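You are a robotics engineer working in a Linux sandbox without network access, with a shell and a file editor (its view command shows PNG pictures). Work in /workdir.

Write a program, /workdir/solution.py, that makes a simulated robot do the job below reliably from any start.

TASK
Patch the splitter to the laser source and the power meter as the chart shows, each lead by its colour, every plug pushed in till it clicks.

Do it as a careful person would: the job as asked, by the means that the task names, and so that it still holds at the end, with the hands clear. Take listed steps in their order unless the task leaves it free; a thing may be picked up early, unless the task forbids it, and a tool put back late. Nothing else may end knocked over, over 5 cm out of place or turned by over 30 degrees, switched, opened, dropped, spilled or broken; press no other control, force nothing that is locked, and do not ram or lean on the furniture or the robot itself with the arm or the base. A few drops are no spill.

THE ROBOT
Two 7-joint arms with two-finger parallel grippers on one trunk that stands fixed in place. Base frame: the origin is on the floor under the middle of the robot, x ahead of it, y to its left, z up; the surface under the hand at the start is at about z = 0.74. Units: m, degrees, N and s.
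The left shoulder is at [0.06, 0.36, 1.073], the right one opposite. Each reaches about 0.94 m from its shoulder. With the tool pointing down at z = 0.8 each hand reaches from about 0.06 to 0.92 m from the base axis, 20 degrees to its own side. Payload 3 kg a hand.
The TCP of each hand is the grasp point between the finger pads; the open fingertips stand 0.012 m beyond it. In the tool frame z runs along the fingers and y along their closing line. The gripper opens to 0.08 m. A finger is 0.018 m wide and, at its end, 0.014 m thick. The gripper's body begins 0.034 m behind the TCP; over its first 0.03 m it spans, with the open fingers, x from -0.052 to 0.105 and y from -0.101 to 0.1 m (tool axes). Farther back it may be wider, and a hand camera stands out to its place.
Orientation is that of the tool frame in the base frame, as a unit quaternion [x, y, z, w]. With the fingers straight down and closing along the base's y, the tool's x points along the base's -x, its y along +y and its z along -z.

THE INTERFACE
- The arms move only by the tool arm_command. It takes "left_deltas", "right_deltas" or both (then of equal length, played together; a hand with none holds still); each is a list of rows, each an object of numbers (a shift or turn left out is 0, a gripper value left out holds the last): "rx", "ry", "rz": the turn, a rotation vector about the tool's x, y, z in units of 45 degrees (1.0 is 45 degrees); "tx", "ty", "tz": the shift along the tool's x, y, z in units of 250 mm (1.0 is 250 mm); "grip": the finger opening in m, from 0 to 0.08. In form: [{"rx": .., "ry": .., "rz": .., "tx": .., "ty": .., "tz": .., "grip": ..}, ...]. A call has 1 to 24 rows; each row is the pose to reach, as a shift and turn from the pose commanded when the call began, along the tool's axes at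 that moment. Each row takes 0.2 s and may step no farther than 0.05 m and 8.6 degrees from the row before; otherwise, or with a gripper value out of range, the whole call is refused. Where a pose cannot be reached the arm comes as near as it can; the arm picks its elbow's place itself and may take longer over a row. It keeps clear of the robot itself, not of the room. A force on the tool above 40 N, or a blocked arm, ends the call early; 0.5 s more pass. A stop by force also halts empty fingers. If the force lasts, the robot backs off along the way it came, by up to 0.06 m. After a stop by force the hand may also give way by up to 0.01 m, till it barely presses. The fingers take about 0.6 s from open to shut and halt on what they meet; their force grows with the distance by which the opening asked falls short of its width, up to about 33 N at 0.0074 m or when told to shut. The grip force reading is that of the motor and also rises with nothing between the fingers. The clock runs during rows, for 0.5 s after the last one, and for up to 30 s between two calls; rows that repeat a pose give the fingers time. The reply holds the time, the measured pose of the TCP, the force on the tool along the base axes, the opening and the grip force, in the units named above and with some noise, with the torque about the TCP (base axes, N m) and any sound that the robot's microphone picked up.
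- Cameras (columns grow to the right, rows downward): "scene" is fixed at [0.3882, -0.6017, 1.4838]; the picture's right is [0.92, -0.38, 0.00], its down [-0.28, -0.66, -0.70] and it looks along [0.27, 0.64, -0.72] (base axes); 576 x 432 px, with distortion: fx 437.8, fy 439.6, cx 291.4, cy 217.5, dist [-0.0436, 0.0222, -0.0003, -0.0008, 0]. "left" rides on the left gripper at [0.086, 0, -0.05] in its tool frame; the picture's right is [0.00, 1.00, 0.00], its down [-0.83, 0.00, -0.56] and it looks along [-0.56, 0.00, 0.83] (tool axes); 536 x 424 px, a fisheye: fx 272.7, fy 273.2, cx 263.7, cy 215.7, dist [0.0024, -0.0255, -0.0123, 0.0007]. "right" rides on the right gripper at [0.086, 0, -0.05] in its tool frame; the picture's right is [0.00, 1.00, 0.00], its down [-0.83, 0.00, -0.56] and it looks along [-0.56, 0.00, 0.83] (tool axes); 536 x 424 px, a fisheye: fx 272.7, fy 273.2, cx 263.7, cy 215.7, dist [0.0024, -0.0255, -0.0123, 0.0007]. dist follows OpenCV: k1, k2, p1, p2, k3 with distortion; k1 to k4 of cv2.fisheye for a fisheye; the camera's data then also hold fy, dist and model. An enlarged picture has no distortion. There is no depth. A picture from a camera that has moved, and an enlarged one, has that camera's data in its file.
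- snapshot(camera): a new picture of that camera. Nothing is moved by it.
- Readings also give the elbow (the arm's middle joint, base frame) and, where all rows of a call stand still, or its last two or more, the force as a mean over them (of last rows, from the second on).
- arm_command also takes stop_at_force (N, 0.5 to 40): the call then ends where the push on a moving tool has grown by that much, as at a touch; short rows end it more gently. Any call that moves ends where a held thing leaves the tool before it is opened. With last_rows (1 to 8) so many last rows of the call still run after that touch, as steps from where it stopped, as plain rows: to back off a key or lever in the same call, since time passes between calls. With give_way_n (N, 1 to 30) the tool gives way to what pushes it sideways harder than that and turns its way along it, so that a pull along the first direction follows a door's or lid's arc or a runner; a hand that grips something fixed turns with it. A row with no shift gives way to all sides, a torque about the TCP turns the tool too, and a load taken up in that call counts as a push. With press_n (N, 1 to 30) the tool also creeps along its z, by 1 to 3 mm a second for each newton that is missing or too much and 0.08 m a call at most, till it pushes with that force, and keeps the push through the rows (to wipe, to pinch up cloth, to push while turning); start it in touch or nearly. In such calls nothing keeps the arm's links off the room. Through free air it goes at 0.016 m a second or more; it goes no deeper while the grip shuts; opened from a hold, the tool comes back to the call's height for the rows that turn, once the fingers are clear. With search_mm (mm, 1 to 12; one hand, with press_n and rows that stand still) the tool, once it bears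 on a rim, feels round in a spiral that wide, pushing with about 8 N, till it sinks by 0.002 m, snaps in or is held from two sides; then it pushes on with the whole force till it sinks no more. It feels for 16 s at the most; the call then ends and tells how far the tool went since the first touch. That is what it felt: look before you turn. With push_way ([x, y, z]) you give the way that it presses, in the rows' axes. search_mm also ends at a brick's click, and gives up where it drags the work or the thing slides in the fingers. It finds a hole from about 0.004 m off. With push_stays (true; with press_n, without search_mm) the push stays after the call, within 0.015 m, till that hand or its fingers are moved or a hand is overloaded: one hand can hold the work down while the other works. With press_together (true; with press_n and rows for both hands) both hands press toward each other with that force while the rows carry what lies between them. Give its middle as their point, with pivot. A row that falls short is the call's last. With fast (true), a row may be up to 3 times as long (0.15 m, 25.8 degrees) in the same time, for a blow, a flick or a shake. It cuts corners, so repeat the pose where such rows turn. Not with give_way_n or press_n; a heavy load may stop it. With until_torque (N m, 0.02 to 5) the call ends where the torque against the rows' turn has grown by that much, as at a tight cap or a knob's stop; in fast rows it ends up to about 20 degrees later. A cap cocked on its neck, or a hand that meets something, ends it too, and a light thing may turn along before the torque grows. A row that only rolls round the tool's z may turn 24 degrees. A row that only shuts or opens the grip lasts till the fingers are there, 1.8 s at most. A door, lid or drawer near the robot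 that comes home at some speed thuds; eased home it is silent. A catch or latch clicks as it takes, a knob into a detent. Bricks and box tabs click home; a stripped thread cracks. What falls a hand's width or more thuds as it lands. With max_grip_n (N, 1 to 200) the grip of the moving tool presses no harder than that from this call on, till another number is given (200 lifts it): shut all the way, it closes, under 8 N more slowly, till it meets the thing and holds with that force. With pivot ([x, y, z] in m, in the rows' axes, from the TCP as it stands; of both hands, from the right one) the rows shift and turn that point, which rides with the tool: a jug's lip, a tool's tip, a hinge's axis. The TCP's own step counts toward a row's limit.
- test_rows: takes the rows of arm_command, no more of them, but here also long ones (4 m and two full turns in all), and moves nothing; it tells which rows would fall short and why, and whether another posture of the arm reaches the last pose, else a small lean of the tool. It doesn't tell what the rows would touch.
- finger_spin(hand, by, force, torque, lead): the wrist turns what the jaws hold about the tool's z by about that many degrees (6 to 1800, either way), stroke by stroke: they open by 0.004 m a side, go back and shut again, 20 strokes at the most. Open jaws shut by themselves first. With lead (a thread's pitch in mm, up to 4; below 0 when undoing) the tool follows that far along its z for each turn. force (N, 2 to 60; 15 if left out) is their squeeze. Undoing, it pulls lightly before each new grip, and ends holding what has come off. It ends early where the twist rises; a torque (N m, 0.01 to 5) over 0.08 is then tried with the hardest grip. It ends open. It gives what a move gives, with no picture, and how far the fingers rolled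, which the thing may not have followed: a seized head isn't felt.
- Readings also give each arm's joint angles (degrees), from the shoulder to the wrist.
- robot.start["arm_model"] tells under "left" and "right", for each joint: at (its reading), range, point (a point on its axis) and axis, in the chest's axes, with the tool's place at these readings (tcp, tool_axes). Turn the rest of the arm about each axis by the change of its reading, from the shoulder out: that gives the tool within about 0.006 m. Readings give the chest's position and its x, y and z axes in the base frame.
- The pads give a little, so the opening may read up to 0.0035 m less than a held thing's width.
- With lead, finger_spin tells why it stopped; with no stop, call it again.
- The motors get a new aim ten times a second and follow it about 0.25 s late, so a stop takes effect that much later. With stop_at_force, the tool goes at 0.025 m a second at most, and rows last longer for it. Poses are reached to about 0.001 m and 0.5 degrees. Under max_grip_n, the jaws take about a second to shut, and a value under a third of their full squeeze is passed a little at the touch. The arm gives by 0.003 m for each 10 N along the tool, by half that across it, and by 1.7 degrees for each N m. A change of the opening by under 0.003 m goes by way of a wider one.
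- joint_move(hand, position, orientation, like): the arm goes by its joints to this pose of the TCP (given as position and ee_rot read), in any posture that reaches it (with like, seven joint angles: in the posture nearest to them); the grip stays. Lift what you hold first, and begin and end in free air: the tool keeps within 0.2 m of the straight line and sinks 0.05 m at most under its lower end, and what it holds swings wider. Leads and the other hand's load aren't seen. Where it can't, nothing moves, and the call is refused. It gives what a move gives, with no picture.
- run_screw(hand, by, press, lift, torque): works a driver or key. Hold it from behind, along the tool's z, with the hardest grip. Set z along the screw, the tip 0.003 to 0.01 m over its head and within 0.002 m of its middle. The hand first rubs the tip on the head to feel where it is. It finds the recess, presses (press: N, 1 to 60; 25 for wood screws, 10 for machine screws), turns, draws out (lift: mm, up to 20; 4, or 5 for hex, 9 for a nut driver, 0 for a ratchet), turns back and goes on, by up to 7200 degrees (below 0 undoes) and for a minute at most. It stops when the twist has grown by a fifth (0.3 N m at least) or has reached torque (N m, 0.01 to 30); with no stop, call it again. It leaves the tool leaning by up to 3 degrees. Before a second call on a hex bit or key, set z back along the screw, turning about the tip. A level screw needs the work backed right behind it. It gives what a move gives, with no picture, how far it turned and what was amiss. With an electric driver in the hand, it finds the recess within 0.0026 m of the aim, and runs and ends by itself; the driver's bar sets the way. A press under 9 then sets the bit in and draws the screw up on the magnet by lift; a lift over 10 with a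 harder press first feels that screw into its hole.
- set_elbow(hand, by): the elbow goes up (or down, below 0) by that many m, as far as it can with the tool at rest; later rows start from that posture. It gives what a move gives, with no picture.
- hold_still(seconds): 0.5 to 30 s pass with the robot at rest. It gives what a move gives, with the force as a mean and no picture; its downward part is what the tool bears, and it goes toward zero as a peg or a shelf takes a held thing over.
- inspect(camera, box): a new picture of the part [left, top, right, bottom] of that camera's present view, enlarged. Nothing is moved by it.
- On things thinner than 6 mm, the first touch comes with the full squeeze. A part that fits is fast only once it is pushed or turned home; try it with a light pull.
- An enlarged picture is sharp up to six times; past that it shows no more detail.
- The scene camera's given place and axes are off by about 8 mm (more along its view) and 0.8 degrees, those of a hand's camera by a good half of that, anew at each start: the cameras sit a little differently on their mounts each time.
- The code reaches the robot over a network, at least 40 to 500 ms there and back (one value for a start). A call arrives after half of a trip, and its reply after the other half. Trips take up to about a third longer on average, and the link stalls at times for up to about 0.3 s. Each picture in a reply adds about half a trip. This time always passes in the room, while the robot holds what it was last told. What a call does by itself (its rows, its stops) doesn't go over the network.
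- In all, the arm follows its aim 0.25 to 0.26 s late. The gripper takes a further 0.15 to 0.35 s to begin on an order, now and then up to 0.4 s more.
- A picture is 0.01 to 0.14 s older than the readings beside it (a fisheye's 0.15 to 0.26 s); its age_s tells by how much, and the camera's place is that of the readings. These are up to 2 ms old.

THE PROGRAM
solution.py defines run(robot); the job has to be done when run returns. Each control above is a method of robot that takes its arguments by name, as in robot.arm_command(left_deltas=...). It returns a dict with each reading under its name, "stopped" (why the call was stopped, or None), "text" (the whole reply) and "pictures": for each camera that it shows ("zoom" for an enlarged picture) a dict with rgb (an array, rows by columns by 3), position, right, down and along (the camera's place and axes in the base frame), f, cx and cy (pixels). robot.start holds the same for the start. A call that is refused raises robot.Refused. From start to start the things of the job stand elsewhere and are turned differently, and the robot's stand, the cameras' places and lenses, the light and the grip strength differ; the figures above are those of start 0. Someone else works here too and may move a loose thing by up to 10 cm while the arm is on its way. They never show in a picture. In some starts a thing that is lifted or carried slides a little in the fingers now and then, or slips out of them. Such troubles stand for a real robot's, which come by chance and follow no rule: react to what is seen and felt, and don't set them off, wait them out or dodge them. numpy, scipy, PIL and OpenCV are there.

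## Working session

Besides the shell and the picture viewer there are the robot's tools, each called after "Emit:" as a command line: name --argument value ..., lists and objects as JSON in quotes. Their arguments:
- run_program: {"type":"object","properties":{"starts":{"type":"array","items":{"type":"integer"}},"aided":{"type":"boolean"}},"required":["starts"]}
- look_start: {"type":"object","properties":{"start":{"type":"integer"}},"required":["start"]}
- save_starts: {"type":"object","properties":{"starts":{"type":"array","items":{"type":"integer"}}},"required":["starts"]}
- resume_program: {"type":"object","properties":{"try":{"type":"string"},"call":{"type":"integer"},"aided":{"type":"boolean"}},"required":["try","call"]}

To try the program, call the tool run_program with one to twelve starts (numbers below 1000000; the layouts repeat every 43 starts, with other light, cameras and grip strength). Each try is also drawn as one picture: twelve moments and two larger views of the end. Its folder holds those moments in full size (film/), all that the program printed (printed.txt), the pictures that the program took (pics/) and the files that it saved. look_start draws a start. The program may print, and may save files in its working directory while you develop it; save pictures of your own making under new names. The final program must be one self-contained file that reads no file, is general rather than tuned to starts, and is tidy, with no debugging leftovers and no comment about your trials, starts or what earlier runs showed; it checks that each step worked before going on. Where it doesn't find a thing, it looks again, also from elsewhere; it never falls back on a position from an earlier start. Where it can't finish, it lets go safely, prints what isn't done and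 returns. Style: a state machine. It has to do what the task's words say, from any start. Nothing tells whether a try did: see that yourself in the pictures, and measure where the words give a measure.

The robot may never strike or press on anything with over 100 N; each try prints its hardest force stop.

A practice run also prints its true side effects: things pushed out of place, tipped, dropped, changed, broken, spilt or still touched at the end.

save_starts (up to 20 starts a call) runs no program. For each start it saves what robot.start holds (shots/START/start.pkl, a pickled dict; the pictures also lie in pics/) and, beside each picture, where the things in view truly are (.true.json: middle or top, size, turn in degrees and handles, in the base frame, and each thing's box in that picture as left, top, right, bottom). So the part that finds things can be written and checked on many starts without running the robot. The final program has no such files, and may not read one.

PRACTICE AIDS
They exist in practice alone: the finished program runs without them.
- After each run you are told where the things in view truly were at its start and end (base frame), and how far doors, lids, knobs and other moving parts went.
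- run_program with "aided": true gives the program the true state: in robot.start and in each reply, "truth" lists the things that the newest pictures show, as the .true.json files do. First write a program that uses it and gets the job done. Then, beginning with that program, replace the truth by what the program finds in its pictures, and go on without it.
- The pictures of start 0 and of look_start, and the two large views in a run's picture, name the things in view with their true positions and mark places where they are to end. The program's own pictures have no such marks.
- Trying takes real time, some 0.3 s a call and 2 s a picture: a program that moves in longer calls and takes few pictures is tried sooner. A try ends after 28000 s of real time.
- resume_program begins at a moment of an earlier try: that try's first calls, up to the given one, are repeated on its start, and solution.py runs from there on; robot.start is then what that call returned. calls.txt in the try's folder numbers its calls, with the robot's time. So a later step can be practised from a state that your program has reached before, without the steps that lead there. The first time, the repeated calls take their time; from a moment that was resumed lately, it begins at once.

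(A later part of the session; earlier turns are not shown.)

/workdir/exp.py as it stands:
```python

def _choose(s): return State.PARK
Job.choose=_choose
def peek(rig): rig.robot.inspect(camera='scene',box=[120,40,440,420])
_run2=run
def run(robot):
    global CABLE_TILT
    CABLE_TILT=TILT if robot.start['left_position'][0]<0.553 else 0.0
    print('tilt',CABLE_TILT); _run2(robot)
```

View /workdir/tmp/a.png

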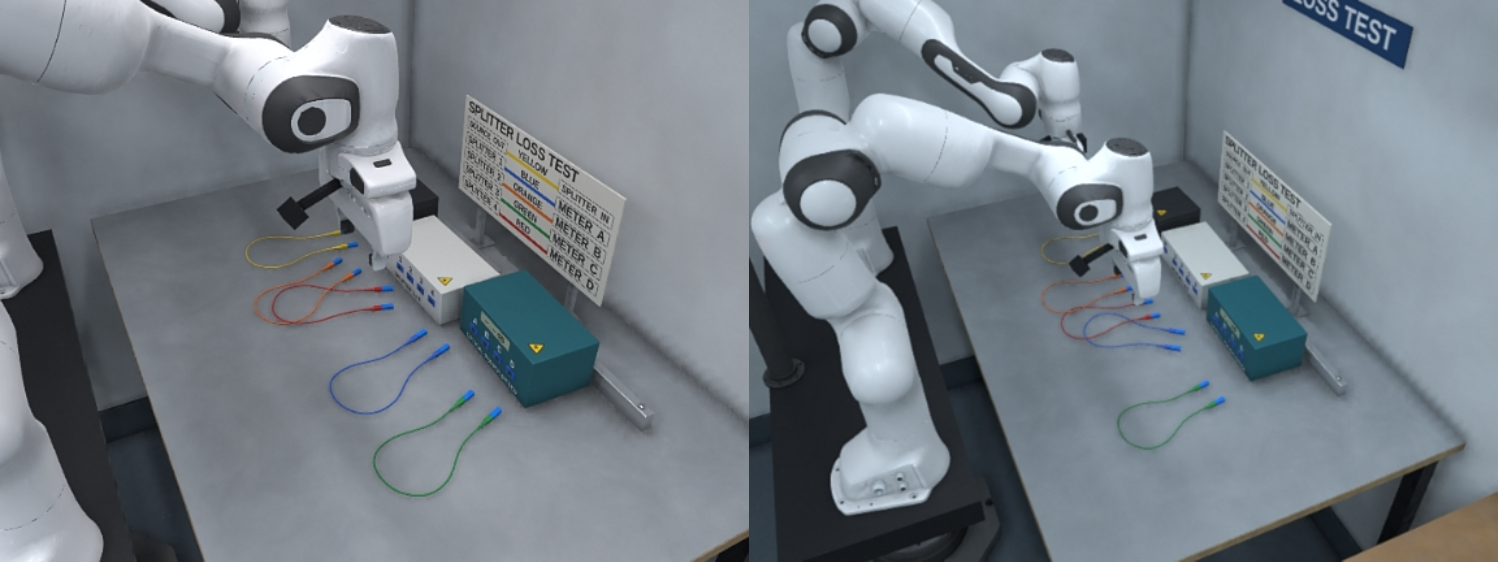

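```bash
cd /workdir && wc -l src/*.py dev.py exp.py && cat src/a_head.py src/b_geom.py src/f_arms.py
```

```text
   50 src/a_head.py
  168 src/b_geom.py
  230 src/c_sockets.py
  233 src/d_plugs.py
   70 src/e_chart.py
  199 src/f_arms.py
  120 src/g_grips.py
  553 src/h_job.py
   49 dev.py
    9 exp.py
 1681 total
"""Patch a splitter to a laser source and a power meter as the wall chart shows.

The hand cameras are calibrated on the sockets and the chart is read. Then, plug by plug, a
state machine surveys the bench, picks a plug, lines it up with its socket by sight and pushes
it in till it clicks. Units are m, degrees and N, in the robot's base frame.
"""
import itertools
from collections import Counter
from dataclasses import dataclass, field, replace
from enum import Enum, auto

import cv2
import numpy as np
from scipy.optimize import least_squares, linear_sum_assignment
from scipy.spatial.transform import Rotation

MM = 0.001
UP = np.array([0.0, 0.0, 1.0])
HANDS = ("left", "right")
SIDE = {"left": 1.0, "right": -1.0}
BENCH_Z = 0.74
WALL_X = 0.98

# A socket is a blue flange round a square mouth (half sizes), at a fixed height over the bench.
SOCKET_HEIGHT = 42.0 * MM
MOUTH = (5.8 * MM, 5.0 * MM)
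FLANGE = (11.7 * MM, 6.85 * MM)
# How far behind the mouth the flange's outline is seen: where a side of it shows, and where not.
FLANGE_DEPTHS = (2.0 * MM, 0.3 * MM)

# A plug along its axis, from its middle: tip, nose, blue grip, coloured body, boot.
TIP, NOSE_END, GRIP_END, BODY_END, BOOT_END = MM * np.array([29.0, 18.5, 5.7, -7.5, -28.0])
PLUG_TOP = 3.5 * MM
PLUG_HEIGHT = 7.4 * MM
BOOT_RADII = (2.05 * MM, 3.6 * MM)
# A lead as it is handed out lies in a loop of about this size, from its plugs' middles.
LOOP_LENGTH, LOOP_WIDTH = 0.205, 0.12
# Ranges of hue: the leads' colours, and the lighter blue of every plug's front part.
LEAD_HUES = {"red": (-15, 9), "orange": (9, 31), "yellow": (31, 65), "green": (105, 165),
             "blue": (216, 245)}
FRONT_HUES = (200, 216)

# The tool leans back by TILT to hold a plug, which then lies GRIP_DROP under the TCP.
TILT = 20.0
GRIP_DROP = 10.0 * MM
HAND_YAWS = (-150.0, 100.0)
EASY_POSTURE = [0.0, 10.0, 0.0, 120.0, 0.0, 50.0, 0.0]
TRIES_PER_SOCKET = 8
# Free plugs wait this far from the boxes, clear of the leads that hang between the sockets.
WAITING_DISTANCE = 0.27


# --------------------------------------------------------------------------- geometry

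def heading(yaw):
    """The level unit vectors ahead and to the left for a yaw."""
    c, s = np.cos(np.radians(yaw)), np.sin(np.radians(yaw))
    return np.array([c, s, 0.0]), np.array([-s, c, 0.0])


def frame(yaw, pitch=0.0, roll=0.0):
    """The axes ahead, left and up as columns; a positive pitch raises the nose."""
    return Rotation.from_euler("ZYX", [yaw, -pitch, roll], degrees=True).as_matrix()


def tool_axes(yaw, tilt, roll=0.0):
    """Fingers down, their tips swung ahead by tilt, the camera behind them."""
    return frame(yaw, 0.0, roll) @ frame(0.0, tilt) @ np.diag([-1.0, 1.0, -1.0])


def fingertip_drop(axes):
    """How far the lowest edge of the fingertips lies under the TCP."""
    return np.abs(axes[2]) @ [9 * MM, 0.0, 12 * MM]


def wrap(angle):
    return (angle + 180.0) % 360.0 - 180.0


def lattice(*axes):
    """All combinations of the values on the axes, one to a row."""
    return np.stack(np.meshgrid(*axes, indexing="ij"), -1).reshape(-1, len(axes))


# --------------------------------------------------------------------------- pictures

class View:
    """An enlarged picture of a hand camera: its colours and its corrected pinhole model."""

    def __init__(self, picture, camera):
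        self.camera = camera
        self.given_position = np.array(picture["position"], float)
        axes = np.array([picture["right"], picture["down"], picture["along"]], float).T
        self.given_axes = Rotation.from_matrix(axes).as_matrix()
        self.f = picture["f"]
        self.centre = np.array([picture["cx"], picture["cy"]])
        self.rgb = white_balanced(picture["rgb"], camera.gain)
        self.blue = blueness(self.rgb)
        self.paint = paint_maps(self.rgb)
        self.size = np.array(self.rgb.shape[1::-1])
        self.remount(camera.error)

    def remount(self, error):
        self.position = self.given_position + self.given_axes @ error[:3]
        self.axes = self.given_axes @ Rotation.from_rotvec(error[3:]).as_matrix()

    def project(self, points):
        local = (np.asarray(points) - self.position) @ self.axes
        return local[..., :2] / np.maximum(local[..., 2:], 1e-6) * self.f + self.centre

    def shows(self, points, margin=2):
        pixels = self.project(points)
        return np.all((pixels >= margin) & (pixels <= self.size - 1 - margin), axis=-1)

    def rays(self, pixels):
        flat = (np.asarray(pixels, float) - self.centre) / self.f
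        return np.concatenate([flat, np.ones_like(flat[..., :1])], -1) @ self.axes.T

    def at_height(self, pixels, z):
        rays = self.rays(pixels)
        return self.position + rays * (z - self.position[2]) / np.minimum(rays[..., 2:], -1e-6)

    def sample(self, image, points):
        return sample_pixels(image, self.project(points))

    def pixels_per_m(self, point):
        return self.f / ((point - self.position) @ self.axes[:, 2])


def sample_pixels(image, pixels):
    """Bilinear values of the image at an array of pixels; 0 outside it."""
    flat = np.clip(pixels.reshape(-1, 2), -9, 9999).astype(np.float32)
    rows = np.zeros((-(-len(flat) // 1024) * 1024, 2), np.float32)
    rows[:len(flat)] = flat
    values = cv2.remap(image, rows.reshape(-1, 1024, 2), None, cv2.INTER_LINEAR)
    values = values.reshape((-1,) + image.shape[2:])[:len(flat)]
    return values.reshape(pixels.shape[:-1] + image.shape[2:])


def grey_gain(rgb, gain, tolerance):
    """The channel gains that make the nearly grey parts of a picture grey."""
    pixels = cv2.blur(rgb.astype(np.float32), (5, 5))[::4, ::4].reshape(-1, 3)
    pixels = pixels[(pixels.min(1) > 35) & (pixels.max(1) < 245)]
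    for _ in range(2):
        balanced = pixels * gain
        grey = pixels[np.ptp(balanced, axis=1) < tolerance * balanced.max(1)]
        if len(grey) > 300:
            gain = np.median(grey.mean(1, keepdims=True) / grey, axis=0)
    return gain


def white_balanced(rgb, gain):
    return (rgb * grey_gain(rgb, gain, 0.12)).astype(np.float32)


def ramp(value, low, high):
    return np.clip((value - low) / (high - low), 0.0, 1.0)


def paint_maps(rgb):
    """For each lead's colour and for the plugs' "front", how surely each pixel has it, from 0 to 1."""
    rgb = cv2.GaussianBlur(rgb, (0, 0), 0.8)
    hue, saturation, _ = cv2.split(cv2.cvtColor(rgb, cv2.COLOR_RGB2HSV))
    hue -= 15 * (0.76 - saturation) * (np.abs(hue - 220) < 20)  # sheen turns the blues toward violet
    vivid = ramp(np.ptp(rgb, axis=-1) / (rgb.max(-1) + 20), 0.16, 0.34)
    return {name: vivid * ramp(np.abs(wrap(hue - (low + high) / 2)) - (high - low) / 2, 2, -2)
            for name, (low, high) in {**LEAD_HUES, "front": FRONT_HUES}.items()}


def find_edges(view, image, points, tangents, outwards, reach):
    """Search across the model's edges for the steepest fall of the image.

    Gives the pixels found, the edges' normals in the picture and the height of each fall.
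    """
    pixels = view.project(points)
    along = view.project(points + tangents * MM) - pixels
    normals = along[:, ::-1] * [1, -1] / np.linalg.norm(along, axis=1, keepdims=True)
    outer = view.project(points + outwards * MM) - pixels
    normals *= np.where(np.sum(normals * outer, 1, keepdims=True) < 0, -1, 1)
    steps = np.arange(-reach - 3, reach + 3.01, 0.5)
    profiles = sample_pixels(image, pixels[:, None] + normals[:, None] * steps[:, None])
    profiles = cv2.GaussianBlur(profiles, (9, 1), 1.6, borderType=cv2.BORDER_REPLICATE)
    falls = profiles[:, :-4] - profiles[:, 4:]
    best = np.argmax(falls[:, 3:-3], 1) + 3
    rows = np.arange(len(points))
    before, peak, after = (falls[rows, best + k] for k in (-1, 0, 1))
    shift = np.clip(0.5 * (after - before) / np.maximum(2 * peak - before - after, 1e-6), -1, 1)
    found = pixels + normals * (steps[best + 2] + 0.5 * shift)[:, None]
    return found, normals, peak * view.shows(points, 4)


def fit_edges(view, edges_of, start, spread, reaches, least_fall, tolerance):
    """Fit a model's parameters to the edges in a view.

    edges_of(parameters) lists (image, points, tangents, outward normals). The parameters are
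    drawn toward start, with the given spread. Gives them, and for each entry of the list the
    share of its points that lie within the tolerance (in pixels) of an edge.
    """
    values = np.array(start, float)
    for reach in reaches:
        seen = [find_edges(view, *edges, reach) for edges in edges_of(values)]
        found, normals, falls = (np.concatenate(part) for part in zip(*seen))
        clear = falls > least_fall

        def misses(trial):
            points = np.concatenate([edges[1] for edges in edges_of(trial)])
            return np.sum((view.project(points) - found) * normals, 1)

        for width in (reach, reach / 2, 0.7, 0.7):
            miss = misses(values)
            slopes = np.array([(misses(values + step) - miss) / 0.01
                               for step in np.diag(spread) * 0.01]).T
            weighted = slopes.T * (clear / (1 + (miss / width) ** 2))
            values -= spread * np.linalg.solve(weighted @ slopes + np.eye(len(values)),
                                               weighted @ miss + (values - start) / spread)
    good = clear & (np.abs(misses(values)) < tolerance)
    parts = np.split(good, np.cumsum([len(entry[0]) for entry in seen])[:-1])
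    return values, [part.mean() if len(part) else 0.0 for part in parts]


# --------------------------------------------------------------------------- arms and cameras

class Trouble(Exception):
    """A step did not work; the text says why."""


class Camera:
    """A hand camera: its given mount on the tool, the error of that, and its lens."""

    def __init__(self, picture):
        self.lens = picture
        self.gain = grey_gain(picture["rgb"], grey_gain(picture["rgb"], np.ones(3), 0.4), 0.15)
        self.error = np.zeros(6)
        self.socket_z = BENCH_Z + SOCKET_HEIGHT
        self.offsets, self.turns = [], []

    def note_mount(self, picture, position, axes):
        """Average the given mount over the pictures: the joints' play differs between them."""
        given = np.array([picture["right"], picture["down"], picture["along"]]).T
        self.offsets.append(axes.T @ (picture["position"] - position))
        self.turns.append(axes.T @ given)
        self.offset = np.mean(self.offsets, axis=0)
        self.axes = Rotation.from_matrix(self.turns).mean().as_matrix()

    def true_offset(self):
        return self.offset + self.axes @ self.error[:3]

    def tool_pose(self, view):
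        """Where the tool was when the view was taken."""
        axes = view.given_axes @ self.axes.T
        return view.given_position - axes @ self.offset, axes

    def window(self, points, position, axes):
        """The part of the fisheye picture that holds these points."""
        local = ((np.asarray(points) - position) @ axes - self.true_offset()) @ self.axes
        radius = np.maximum(np.hypot(local[:, 0], local[:, 1]), 1e-9)
        angle = np.minimum(np.arctan2(radius, local[:, 2]), 1.1)
        bent = angle * np.polyval([*self.lens["dist"][::-1], 1.0], angle ** 2)
        pixels = local[:, :2] * (bent / radius)[:, None] * self.lens["f"]
        pixels += [self.lens["cx"], self.lens["cy"]]
        size = np.array(self.lens["rgb"].shape[1::-1])
        middle = np.clip((pixels.min(0) + pixels.max(0)) / 2, 40, size - 40)
        low = np.maximum(np.minimum(pixels.min(0), middle - 36), 0)
        high = np.minimum(np.maximum(pixels.max(0), middle + 36), size - 1)
        return [int(v) for v in (*low, *high)]


class Arm:
    """What is known of one arm: its commanded pose, its last readings and its camera."""

    def __init__(self, name, start):
        self.name = name
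        self.read(start)
        self.position, self.axes = self.measured_position, self.measured_axes
        self.camera = Camera(start["pictures"][name])
        self.camera.note_mount(start["pictures"][name], self.position, self.axes)

    def read(self, reply):
        self.measured_position = np.array(reply[self.name + "_position"])
        self.measured_axes = Rotation.from_quat(reply[self.name + "_ee_rot"]).as_matrix()
        self.force = np.array(reply[self.name + "_contact_force"])
        self.gap = reply[self.name + "_finger_gap"]
        self.joints = reply[self.name + "_joint angles"]

    def pose(self):
        return self.measured_position, self.measured_axes

    def path(self, waypoints, step):
        """Poses no more than a row apart, from the commanded pose through the waypoints."""
        poses, (position, axes) = [], (self.position, self.axes)
        for goal, goal_axes in waypoints:
            turn = Rotation.from_matrix(axes.T @ goal_axes).as_rotvec()
            count = max(np.linalg.norm(goal - position) / step,
                        np.degrees(np.linalg.norm(turn)) / np.clip(step * 250, 3, 8), 1)
            for share in np.linspace(0, 1, int(np.ceil(count - 1e-6)) + 1)[1:]:
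                poses.append((position + share * (goal - position),
                              axes @ Rotation.from_rotvec(share * turn).as_matrix()))
            poses.append(poses[-1])
            position, axes = poses[-1]
        return poses

    def row(self, position, axes):
        shift = self.axes.T @ (position - self.position) / 0.25
        turn = Rotation.from_matrix(self.axes.T @ axes).as_rotvec(degrees=True) / 45
        return dict(zip(("tx", "ty", "tz", "rx", "ry", "rz"), map(float, (*shift, *turn))))

    def arrived(self, pose, stopped):
        """Follow the commanded pose: it is the goal, or about the measured pose if that is far off."""
        slip = Rotation.from_matrix(pose[1].T @ self.measured_axes).as_rotvec()
        loaded = np.linalg.norm(self.force) > 2.5
        lost = stopped or (np.linalg.norm(self.measured_position - pose[0]) > 3 * MM and not loaded)
        share = 1.0 if lost else 0.0 if loaded else 0.25
        self.position = pose[0] + share * (self.measured_position - pose[0])
        self.axes = pose[1] @ Rotation.from_rotvec(share * slip).as_matrix()


class Rig:
    """The robot's controls, in terms of poses in the base frame."""

    def __init__(self, robot):
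        self.robot = robot
        self.arms = {name: Arm(name, robot.start) for name in HANDS}
        self.clicks = 0
        self.touches = []
        self.settled = True

    def take(self, reply):
        for arm in self.arms.values():
            arm.read(reply)
        self.clicks += any(word in str(reply.get("heard")) for word in ("snap", "click"))
        return reply

    def move(self, goals, step=0.04, grip=None, **options):
        """Move hands through their waypoints together; tell whether the move was stopped or fell short."""
        paths = {name: self.arms[name].path(waypoints, step) for name, waypoints in goals.items()}
        length = max(map(len, paths.values()))
        for first in range(0, length, 24):
            poses = {name: (path + path[-1:] * length)[first:min(first + 24, length)]
                     for name, path in paths.items()}
            rows = {name + "_deltas": [self.arms[name].row(*pose) for pose in part]
                    for name, part in poses.items()}
            for name, opening in (grip or {}).items():
                rows[name + "_deltas"][0]["grip"] = opening
            stopped = bool(self.take(self.robot.arm_command(**rows, **options))["stopped"])
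            self.settled = False
            for name, part in poses.items():
                stopped |= np.linalg.norm(self.arms[name].measured_position - part[-1][0]) > 12 * MM
            for name, part in poses.items():
                self.arms[name].arrived(part[-1], stopped)
            if stopped:
                return True
        return False

    def reaches(self, hand, poses):
        """Whether the hand could go through these poses, one after the other."""
        rows = [self.arms[hand].row(*pose) for pose in poses]
        return "fall short" not in self.robot.test_rows(**{hand + "_deltas": rows})["text"]

    def shift(self, hand, offset, **options):
        arm = self.arms[hand]
        return self.move({hand: [(arm.position + offset, arm.axes)]}, **options)

    def go(self, hand, *poses, **options):
        """Move so that the measured pose becomes each of these; a stop is trouble."""
        arm = self.arms[hand]
        lag = (arm.position - arm.measured_position, arm.measured_axes.T @ arm.axes)
        if self.move({hand: [(position + lag[0], axes @ lag[1]) for position, axes in poses]}, **options):
            raise Trouble(f"the {hand} hand was stopped on its way")

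    def touch_down(self, hand, pose):
        """Go down to about this pose, to just over the bench; the first times its height is found by touch."""
        arm, drop = self.arms[hand], fingertip_drop(pose[1])
        floor = min(self.touches) + drop + 0.6 * MM if len(self.touches) > 2 else pose[0][2] - 5 * MM
        for z, step in ((pose[0][2] + 2 * MM, 2 * MM), (floor, 0.7 * MM)):
            goal = np.array([*pose[0][:2], z]) + arm.position - arm.measured_position
            if self.move({hand: [(goal, pose[1])]}, step=step, stop_at_force=3):
                self.touches.append(arm.measured_position[2] - drop)
                self.shift(hand, 0.7 * MM * UP)
                return

    def feel_in(self, hand, way):
        """Press this way, feeling round for the hole if the tip bears on its rim."""
        arm = self.arms[hand]
        self.take(self.robot.arm_command(**{hand + "_deltas": [{}, {}]}, press_n=11, search_mm=5,
                                         push_way=(way @ arm.axes).tolist()))
        arm.position, arm.axes = arm.pose()
        self.settled = False

    def travel(self, goals, **options):
        """Move hands to poses in free air. An arm that falls short or has wound itself up goes by its joints."""
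        stopped = self.move({hand: [pose] for hand, pose in goals.items()}, **options)
        for hand, (position, axes) in goals.items():
            arm = self.arms[hand]
            if stopped or abs(arm.joints[2]) > 55:
                self.take(self.robot.joint_move(hand=hand, position=position.tolist(), like=EASY_POSTURE,
                                                orientation=Rotation.from_matrix(axes).as_quat().tolist()))
                arm.position, arm.axes = position, axes

    def set_fingers(self, hand, opening):
        self.take(self.robot.arm_command(**{hand + "_deltas": [{"grip": opening}]}))
        self.settled = False

    def look(self, hand, points):
        """An enlarged picture round these points."""
        if not self.settled:
            self.take(self.robot.hold_still(seconds=0.5))
            self.settled = True
        arm = self.arms[hand]
        box = arm.camera.window(points, arm.measured_position, arm.measured_axes)
        picture = self.robot.inspect(camera=hand, box=box)["pictures"]["zoom"]
        arm.camera.note_mount(picture, arm.measured_position, arm.measured_axes)
        return View(picture, arm.camera)

    def view_pose(self, hand, target, distance, elevation, bearing, axes):
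        """The tool's pose that sets the camera at this distance and angle from the target."""
        eye = target - distance * frame(bearing, -elevation)[:, 0]
        return eye - axes @ self.arms[hand].camera.true_offset(), axes
```

```bash
cd /workdir && cat src/g_grips.py && cat dev.py exp.py
```

```text
# --------------------------------------------------------------------------- grips

# Where the fingers may hold a plug to push it home, along from its middle, and at what cost.
HOLDS = {1 * MM: 0.2, -3 * MM: 0.0, -7 * MM: 0.2, -11 * MM: 0.6, -15 * MM: 1.2, -19 * MM: 1.8}
# Ways to come down on a lead: how far askew to it, with what opening, at what cost.
APPROACHES = ((0, 18 * MM, 0.0), (0, 14 * MM, 0.7), (-10, 21 * MM, 0.3), (10, 21 * MM, 0.3),
              (-20, 25 * MM, 0.6), (20, 25 * MM, 0.6))


@dataclass
class Grip:
    """A way to take hold of a lead, with the TCP over a point that lies along from the plug's middle."""
    along: float
    point: np.ndarray
    yaw: float
    tilt: float
    opening: float
    fit_to_insert: bool
    cost: float

    def pose(self, bench, back=0.0):
        """The tool's pose with the fingertips on the bench, or drawn back from there."""
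        axes = tool_axes(self.yaw, self.tilt)
        return np.array([*self.point[:2], bench + fingertip_drop(axes)]) - back * axes[:, 2], axes


def hand_points(pose, opening):
    """Points on the outside of the gripper: its body, the block in front, the camera, the fingers."""
    half = opening / 2 / MM
    points = np.vstack([lattice([-17, 0, 17], np.linspace(-101, 101, 21), [-36]),
                        lattice([-26, 26], np.linspace(-101, 101, 21), [-62, -90]),
                        lattice([-52, -28], [-16, 0, 16], [-47, -65, -85]),
                        lattice([60, 80, 102], [-22, 0, 22], [-48, -75]),
                        lattice([-9, 9], [-half - 14, half + 14], [10, -10]),
                        lattice([-9, 9], [-half - 32, half + 32], [-25])])
    return pose[0] + points * MM @ pose[1].T


def pushing_pose(box, label, along):
    """Where the tool stands with a plug home in this socket, holding it so far along from its middle."""
    return box.socket(label) + frame(box.yaw) @ [along - NOSE_END, 0, GRIP_DROP], tool_axes(box.yaw, TILT)


def foremost_hold(box, label, boxes):
    """How far forward the plug for this socket may be held: the hand is wide, and a box may stand out."""
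    clear = [along for along in HOLDS
             if not any(other.encloses(hand_points(pushing_pose(box, label, along), 0.009), 2.5 * MM)
                        for other in boxes if other is not box)]
    return max(clear, default=min(HOLDS))


def places_to_hold(plug):
    """Places on a plug and on its cable: (along, point, the lead's yaw there, cost)."""
    places = [(along, plug.at(along), plug.yaw, cost) for along, cost in {**HOLDS, 10 * MM: 0.3, 18 * MM: 0.7}.items()]
    for count, (point, yaw) in enumerate(trace_cable(plug, 0.14)[1:], 2):
        places.append((BOOT_END - count * 10 * MM, point, yaw, 3.2 + 0.05 * count))
    return places


def places_on_loop(plug, middle):
    """Places on a free lead's cable, about where it is farthest from the middle between its plugs."""
    path = trace_cable(plug, LOOP_LENGTH + 0.06)
    far = np.argmax([0.0] + [np.linalg.norm(point - middle) for point, _ in path])
    return [(BOOT_END - count * 10 * MM, point, yaw, 0.3 * abs(count - far))
            for count, (point, yaw) in enumerate(path, 1) if count > 10 and abs(count - far) < 6]


def crowding(plug, grip):
    """What it costs that other things lie under the fingers, between them or close about them."""
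    half = grip.opening / 2 / MM
    spots = lattice(np.arange(-11, 13), np.arange(-half - 18, half + 18.1), [0]).reshape(24, -1, 3)
    points = grip.point + spots * MM @ frame(grip.yaw).T
    own = clutter(plug.view, points, set(LEAD_HUES) - {plug.colour})
    seen = clutter(plug.view, points) - own * (np.abs(spots[..., 1]) < half - 0.5) > 0.7
    seen = cv2.morphologyEx(seen.astype(np.float32), cv2.MORPH_OPEN, np.ones((2, 2)))  # drops the plug's seams
    touched = (np.abs(spots[..., 0] + 1) < 8) & (np.abs(spots[..., 1]) < half + 14.5)
    return 6 * ramp(seen[touched].sum(), 2, 10) + 1.5 * ramp(seen.sum(), 2, 30) + 10 * seen.mean()


def plan_grips(plug, places, boxes, bench, foremost, tried):
    """The grips that keep the hand off the boxes, best first; one that was tried before costs more."""
    grips = []
    for along, point, lead_yaw, place_cost in places:
        for (skew, opening, risk), reverse, tilt in itertools.product(APPROACHES, (0, 180), (TILT, 0.0)):
            yaw = wrap(lead_yaw + skew + reverse)
            direct = BOOT_END < along <= foremost and tilt == TILT and not reverse
            if not HAND_YAWS[0] <= yaw <= HAND_YAWS[1] or (along < BOOT_END and tilt != CABLE_TILT):
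                continue
            cost = place_cost + risk + 2.8 * (not direct) + 0.3 * bool(reverse)
            grip = Grip(along, point, yaw, tilt, opening, direct, cost + 0.004 * abs(yaw))
            outside = np.vstack([hand_points(grip.pose(bench, back), opening) for back in (0, 0.025, 0.05)])
            if not any(box.encloses(outside, 5 * MM) for box in boxes):
                grip.cost += crowding(plug, grip)
                grip.cost += 2 * sum(np.linalg.norm((point - old.point)[:2]) < 8 * MM for old in tried)
                grips.append(grip)
    return sorted(grips, key=lambda grip: grip.cost)


def cover_ahead(plug, along):
    """How far to draw the plug back to get it out from under what lies on it ahead of the fingers."""
    stations = np.arange(max(along + 8 * MM, BOOT_END), TIP + 6 * MM, MM)
    points = np.array([plug.at(station) for station in stations])
    own = plug.view.sample(plug.view.paint[plug.colour], points) * (stations > GRIP_END + 3 * MM)
    covered = clutter(plug.view, points, ("front", plug.colour)) + own > 0.7
    return TIP - stations[covered].min() + 12 * MM if covered.sum() > 1 else 0.0


def free_places(plug, views, boxes, anchor, goal_y):
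    """Places on the bench to lay the plug, best first: bare, in its lead's reach, toward the goal."""
    nearest = min(box.front(0.03)[:, 0].min() for box in boxes)
    places = lattice(nearest - np.arange(0.10, 0.23, 0.015), np.arange(-0.42, 0.42, 0.015), [plug.centre[2]])
    patch = lattice(np.arange(-35, 40, 4), np.arange(-36, 37, 4), [0]) * MM
    crowded = np.max([clutter(view, places[:, None] + patch, (plug.colour,)) for view in views], axis=0)
    cost = (60 * crowded.mean(1) + 5 * np.linalg.norm(places - plug.centre, axis=1)
            + 8 * np.abs(places[:, 1] - goal_y))
    if anchor is not None:
        cost += 200 * np.maximum(np.linalg.norm(places - anchor, axis=1) - 0.3, 0)
    return places[np.argsort(cost)]


# ---- development wrapper (not part of the final file)
import pickle as _pk, time as _tm, traceback as _tb
class _Log:
    def __init__(s,robot):
        s._r=robot; s.Refused=robot.Refused; s.log=[]; s.n=0; s.start=robot.start; s.log.append(('start',{},s.pack(robot.start))); s.truth=robot.start.get('truth'); s.t=0; s.notes=[]
    def pack(s,r):
        r2=dict(r); r2['pictures']={}
        for c,p in r.get('pictures',{}).items():
            q=dict(p); q['rgb']=cv2.imencode('.png',np.ascontiguousarray(p['rgb']))[1].tobytes(); r2['pictures'][c]=q
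        return r2
    def __getattr__(s,name):
        f=getattr(s._r,name)
        def call(**k):
            r=f(**k); s.log.append((name,k,s.pack(r))); s.t=r.get('time_s',s.t)
            if r.get('truth'): s.truth=r['truth']
            return r
        return call
def _note(kind,**k): _L.notes.append(dict(kind=kind,call=len(_L.log)-1,t=_L.t,**k))
def _pl(p): return dict(colour=p.colour,centre=p.centre,yaw=float(p.yaw),pitch=float(p.pitch),score=float(p.score))
def _wrap(name,after):
    f=getattr(Job,name)
    def g(s,*a,**k):
        if name.upper() in State.__members__:
            _note('state',name=name,boxes={n:(b.middle,b.yaw,dict(b.plugged)) for n,b in s.boxes.items()},cams={h:(a.camera.error,a.camera.socket_z) for h,a in s.rig.arms.items()})
            if len(_L.log)>_LIMIT: print('limit'); return State.DONE
        try: r=f(s,*a,**k)
        except Trouble as e: _note('trouble',name=name,text=str(e)); raise
        if after: after(s,r)
        return r
    setattr(Job,name,g)
def _task(s,r):
    t=s.task
    if t: _note('task',plug=_pl(t.plug),label=t.label,hand=t.hand,inserter=t.inserter,grip=t.grip,gap=s.rig.arms[t.hand].gap,next=r.name) if t.grip is None else _note('task',plug=_pl(t.plug),label=t.label,hand=t.hand,inserter=t.inserter,grip=dict(vars(t.grip)),gap=s.rig.arms[t.hand].gap,next=r.name)
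def _held(s,p):
    t=s.task; a=s.rig.arms[t.hand]; F=a.measured_axes@tool_axes(0,TILT).T
    _note('held',plug=_pl(p),rel=(p.centre-a.measured_position)@F,miss=(p.at(TIP)-t.box.socket(t.label))@frame(t.box.yaw),dyaw=p.yaw-t.box.yaw,tilt=np.degrees(np.arccos(-a.measured_axes[2,2])))
_A={'pick':_task,'measure_held':_held,'survey':lambda s,r:_note('plugs',plugs=[_pl(p) for p in s.plugs]),
    'push':lambda s,r:_note('push',next=r.name,label=s.task.label,depth=s.depth(),force=s.rig.arms[s.task.hand].force),'confirm':lambda s,r:_note('confirm',left=r)}
for _n in {x.name.lower() for x in State if x.name!='DONE'}|set(_A): _wrap(_n,_A.get(_n))
_run=run; _LIMIT=900
def run(robot):
    global _L
    _L=_Log(robot); t=_tm.time(); c=_tm.process_time()
    try: _run(_L)
    except BaseException: print(_tb.format_exc()[-700:])
    finally:
        _pk.dump((_L.log,_L.notes),open('log.pkl','wb')); print(f'began {_tm.strftime("%H:%M:%S",_tm.gmtime(t))} real {_tm.time()-t:.0f} cpu {_tm.process_time()-c:.0f} calls {len(_L.log)-1}')

def _choose(s): return State.PARK
Job.choose=_choose
def peek(rig): rig.robot.inspect(camera='scene',box=[120,40,440,420])
_run2=run
def run(robot):
    global CABLE_TILT
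    CABLE_TILT=TILT if robot.start['left_position'][0]<0.553 else 0.0
    print('tilt',CABLE_TILT); _run2(robot)
```

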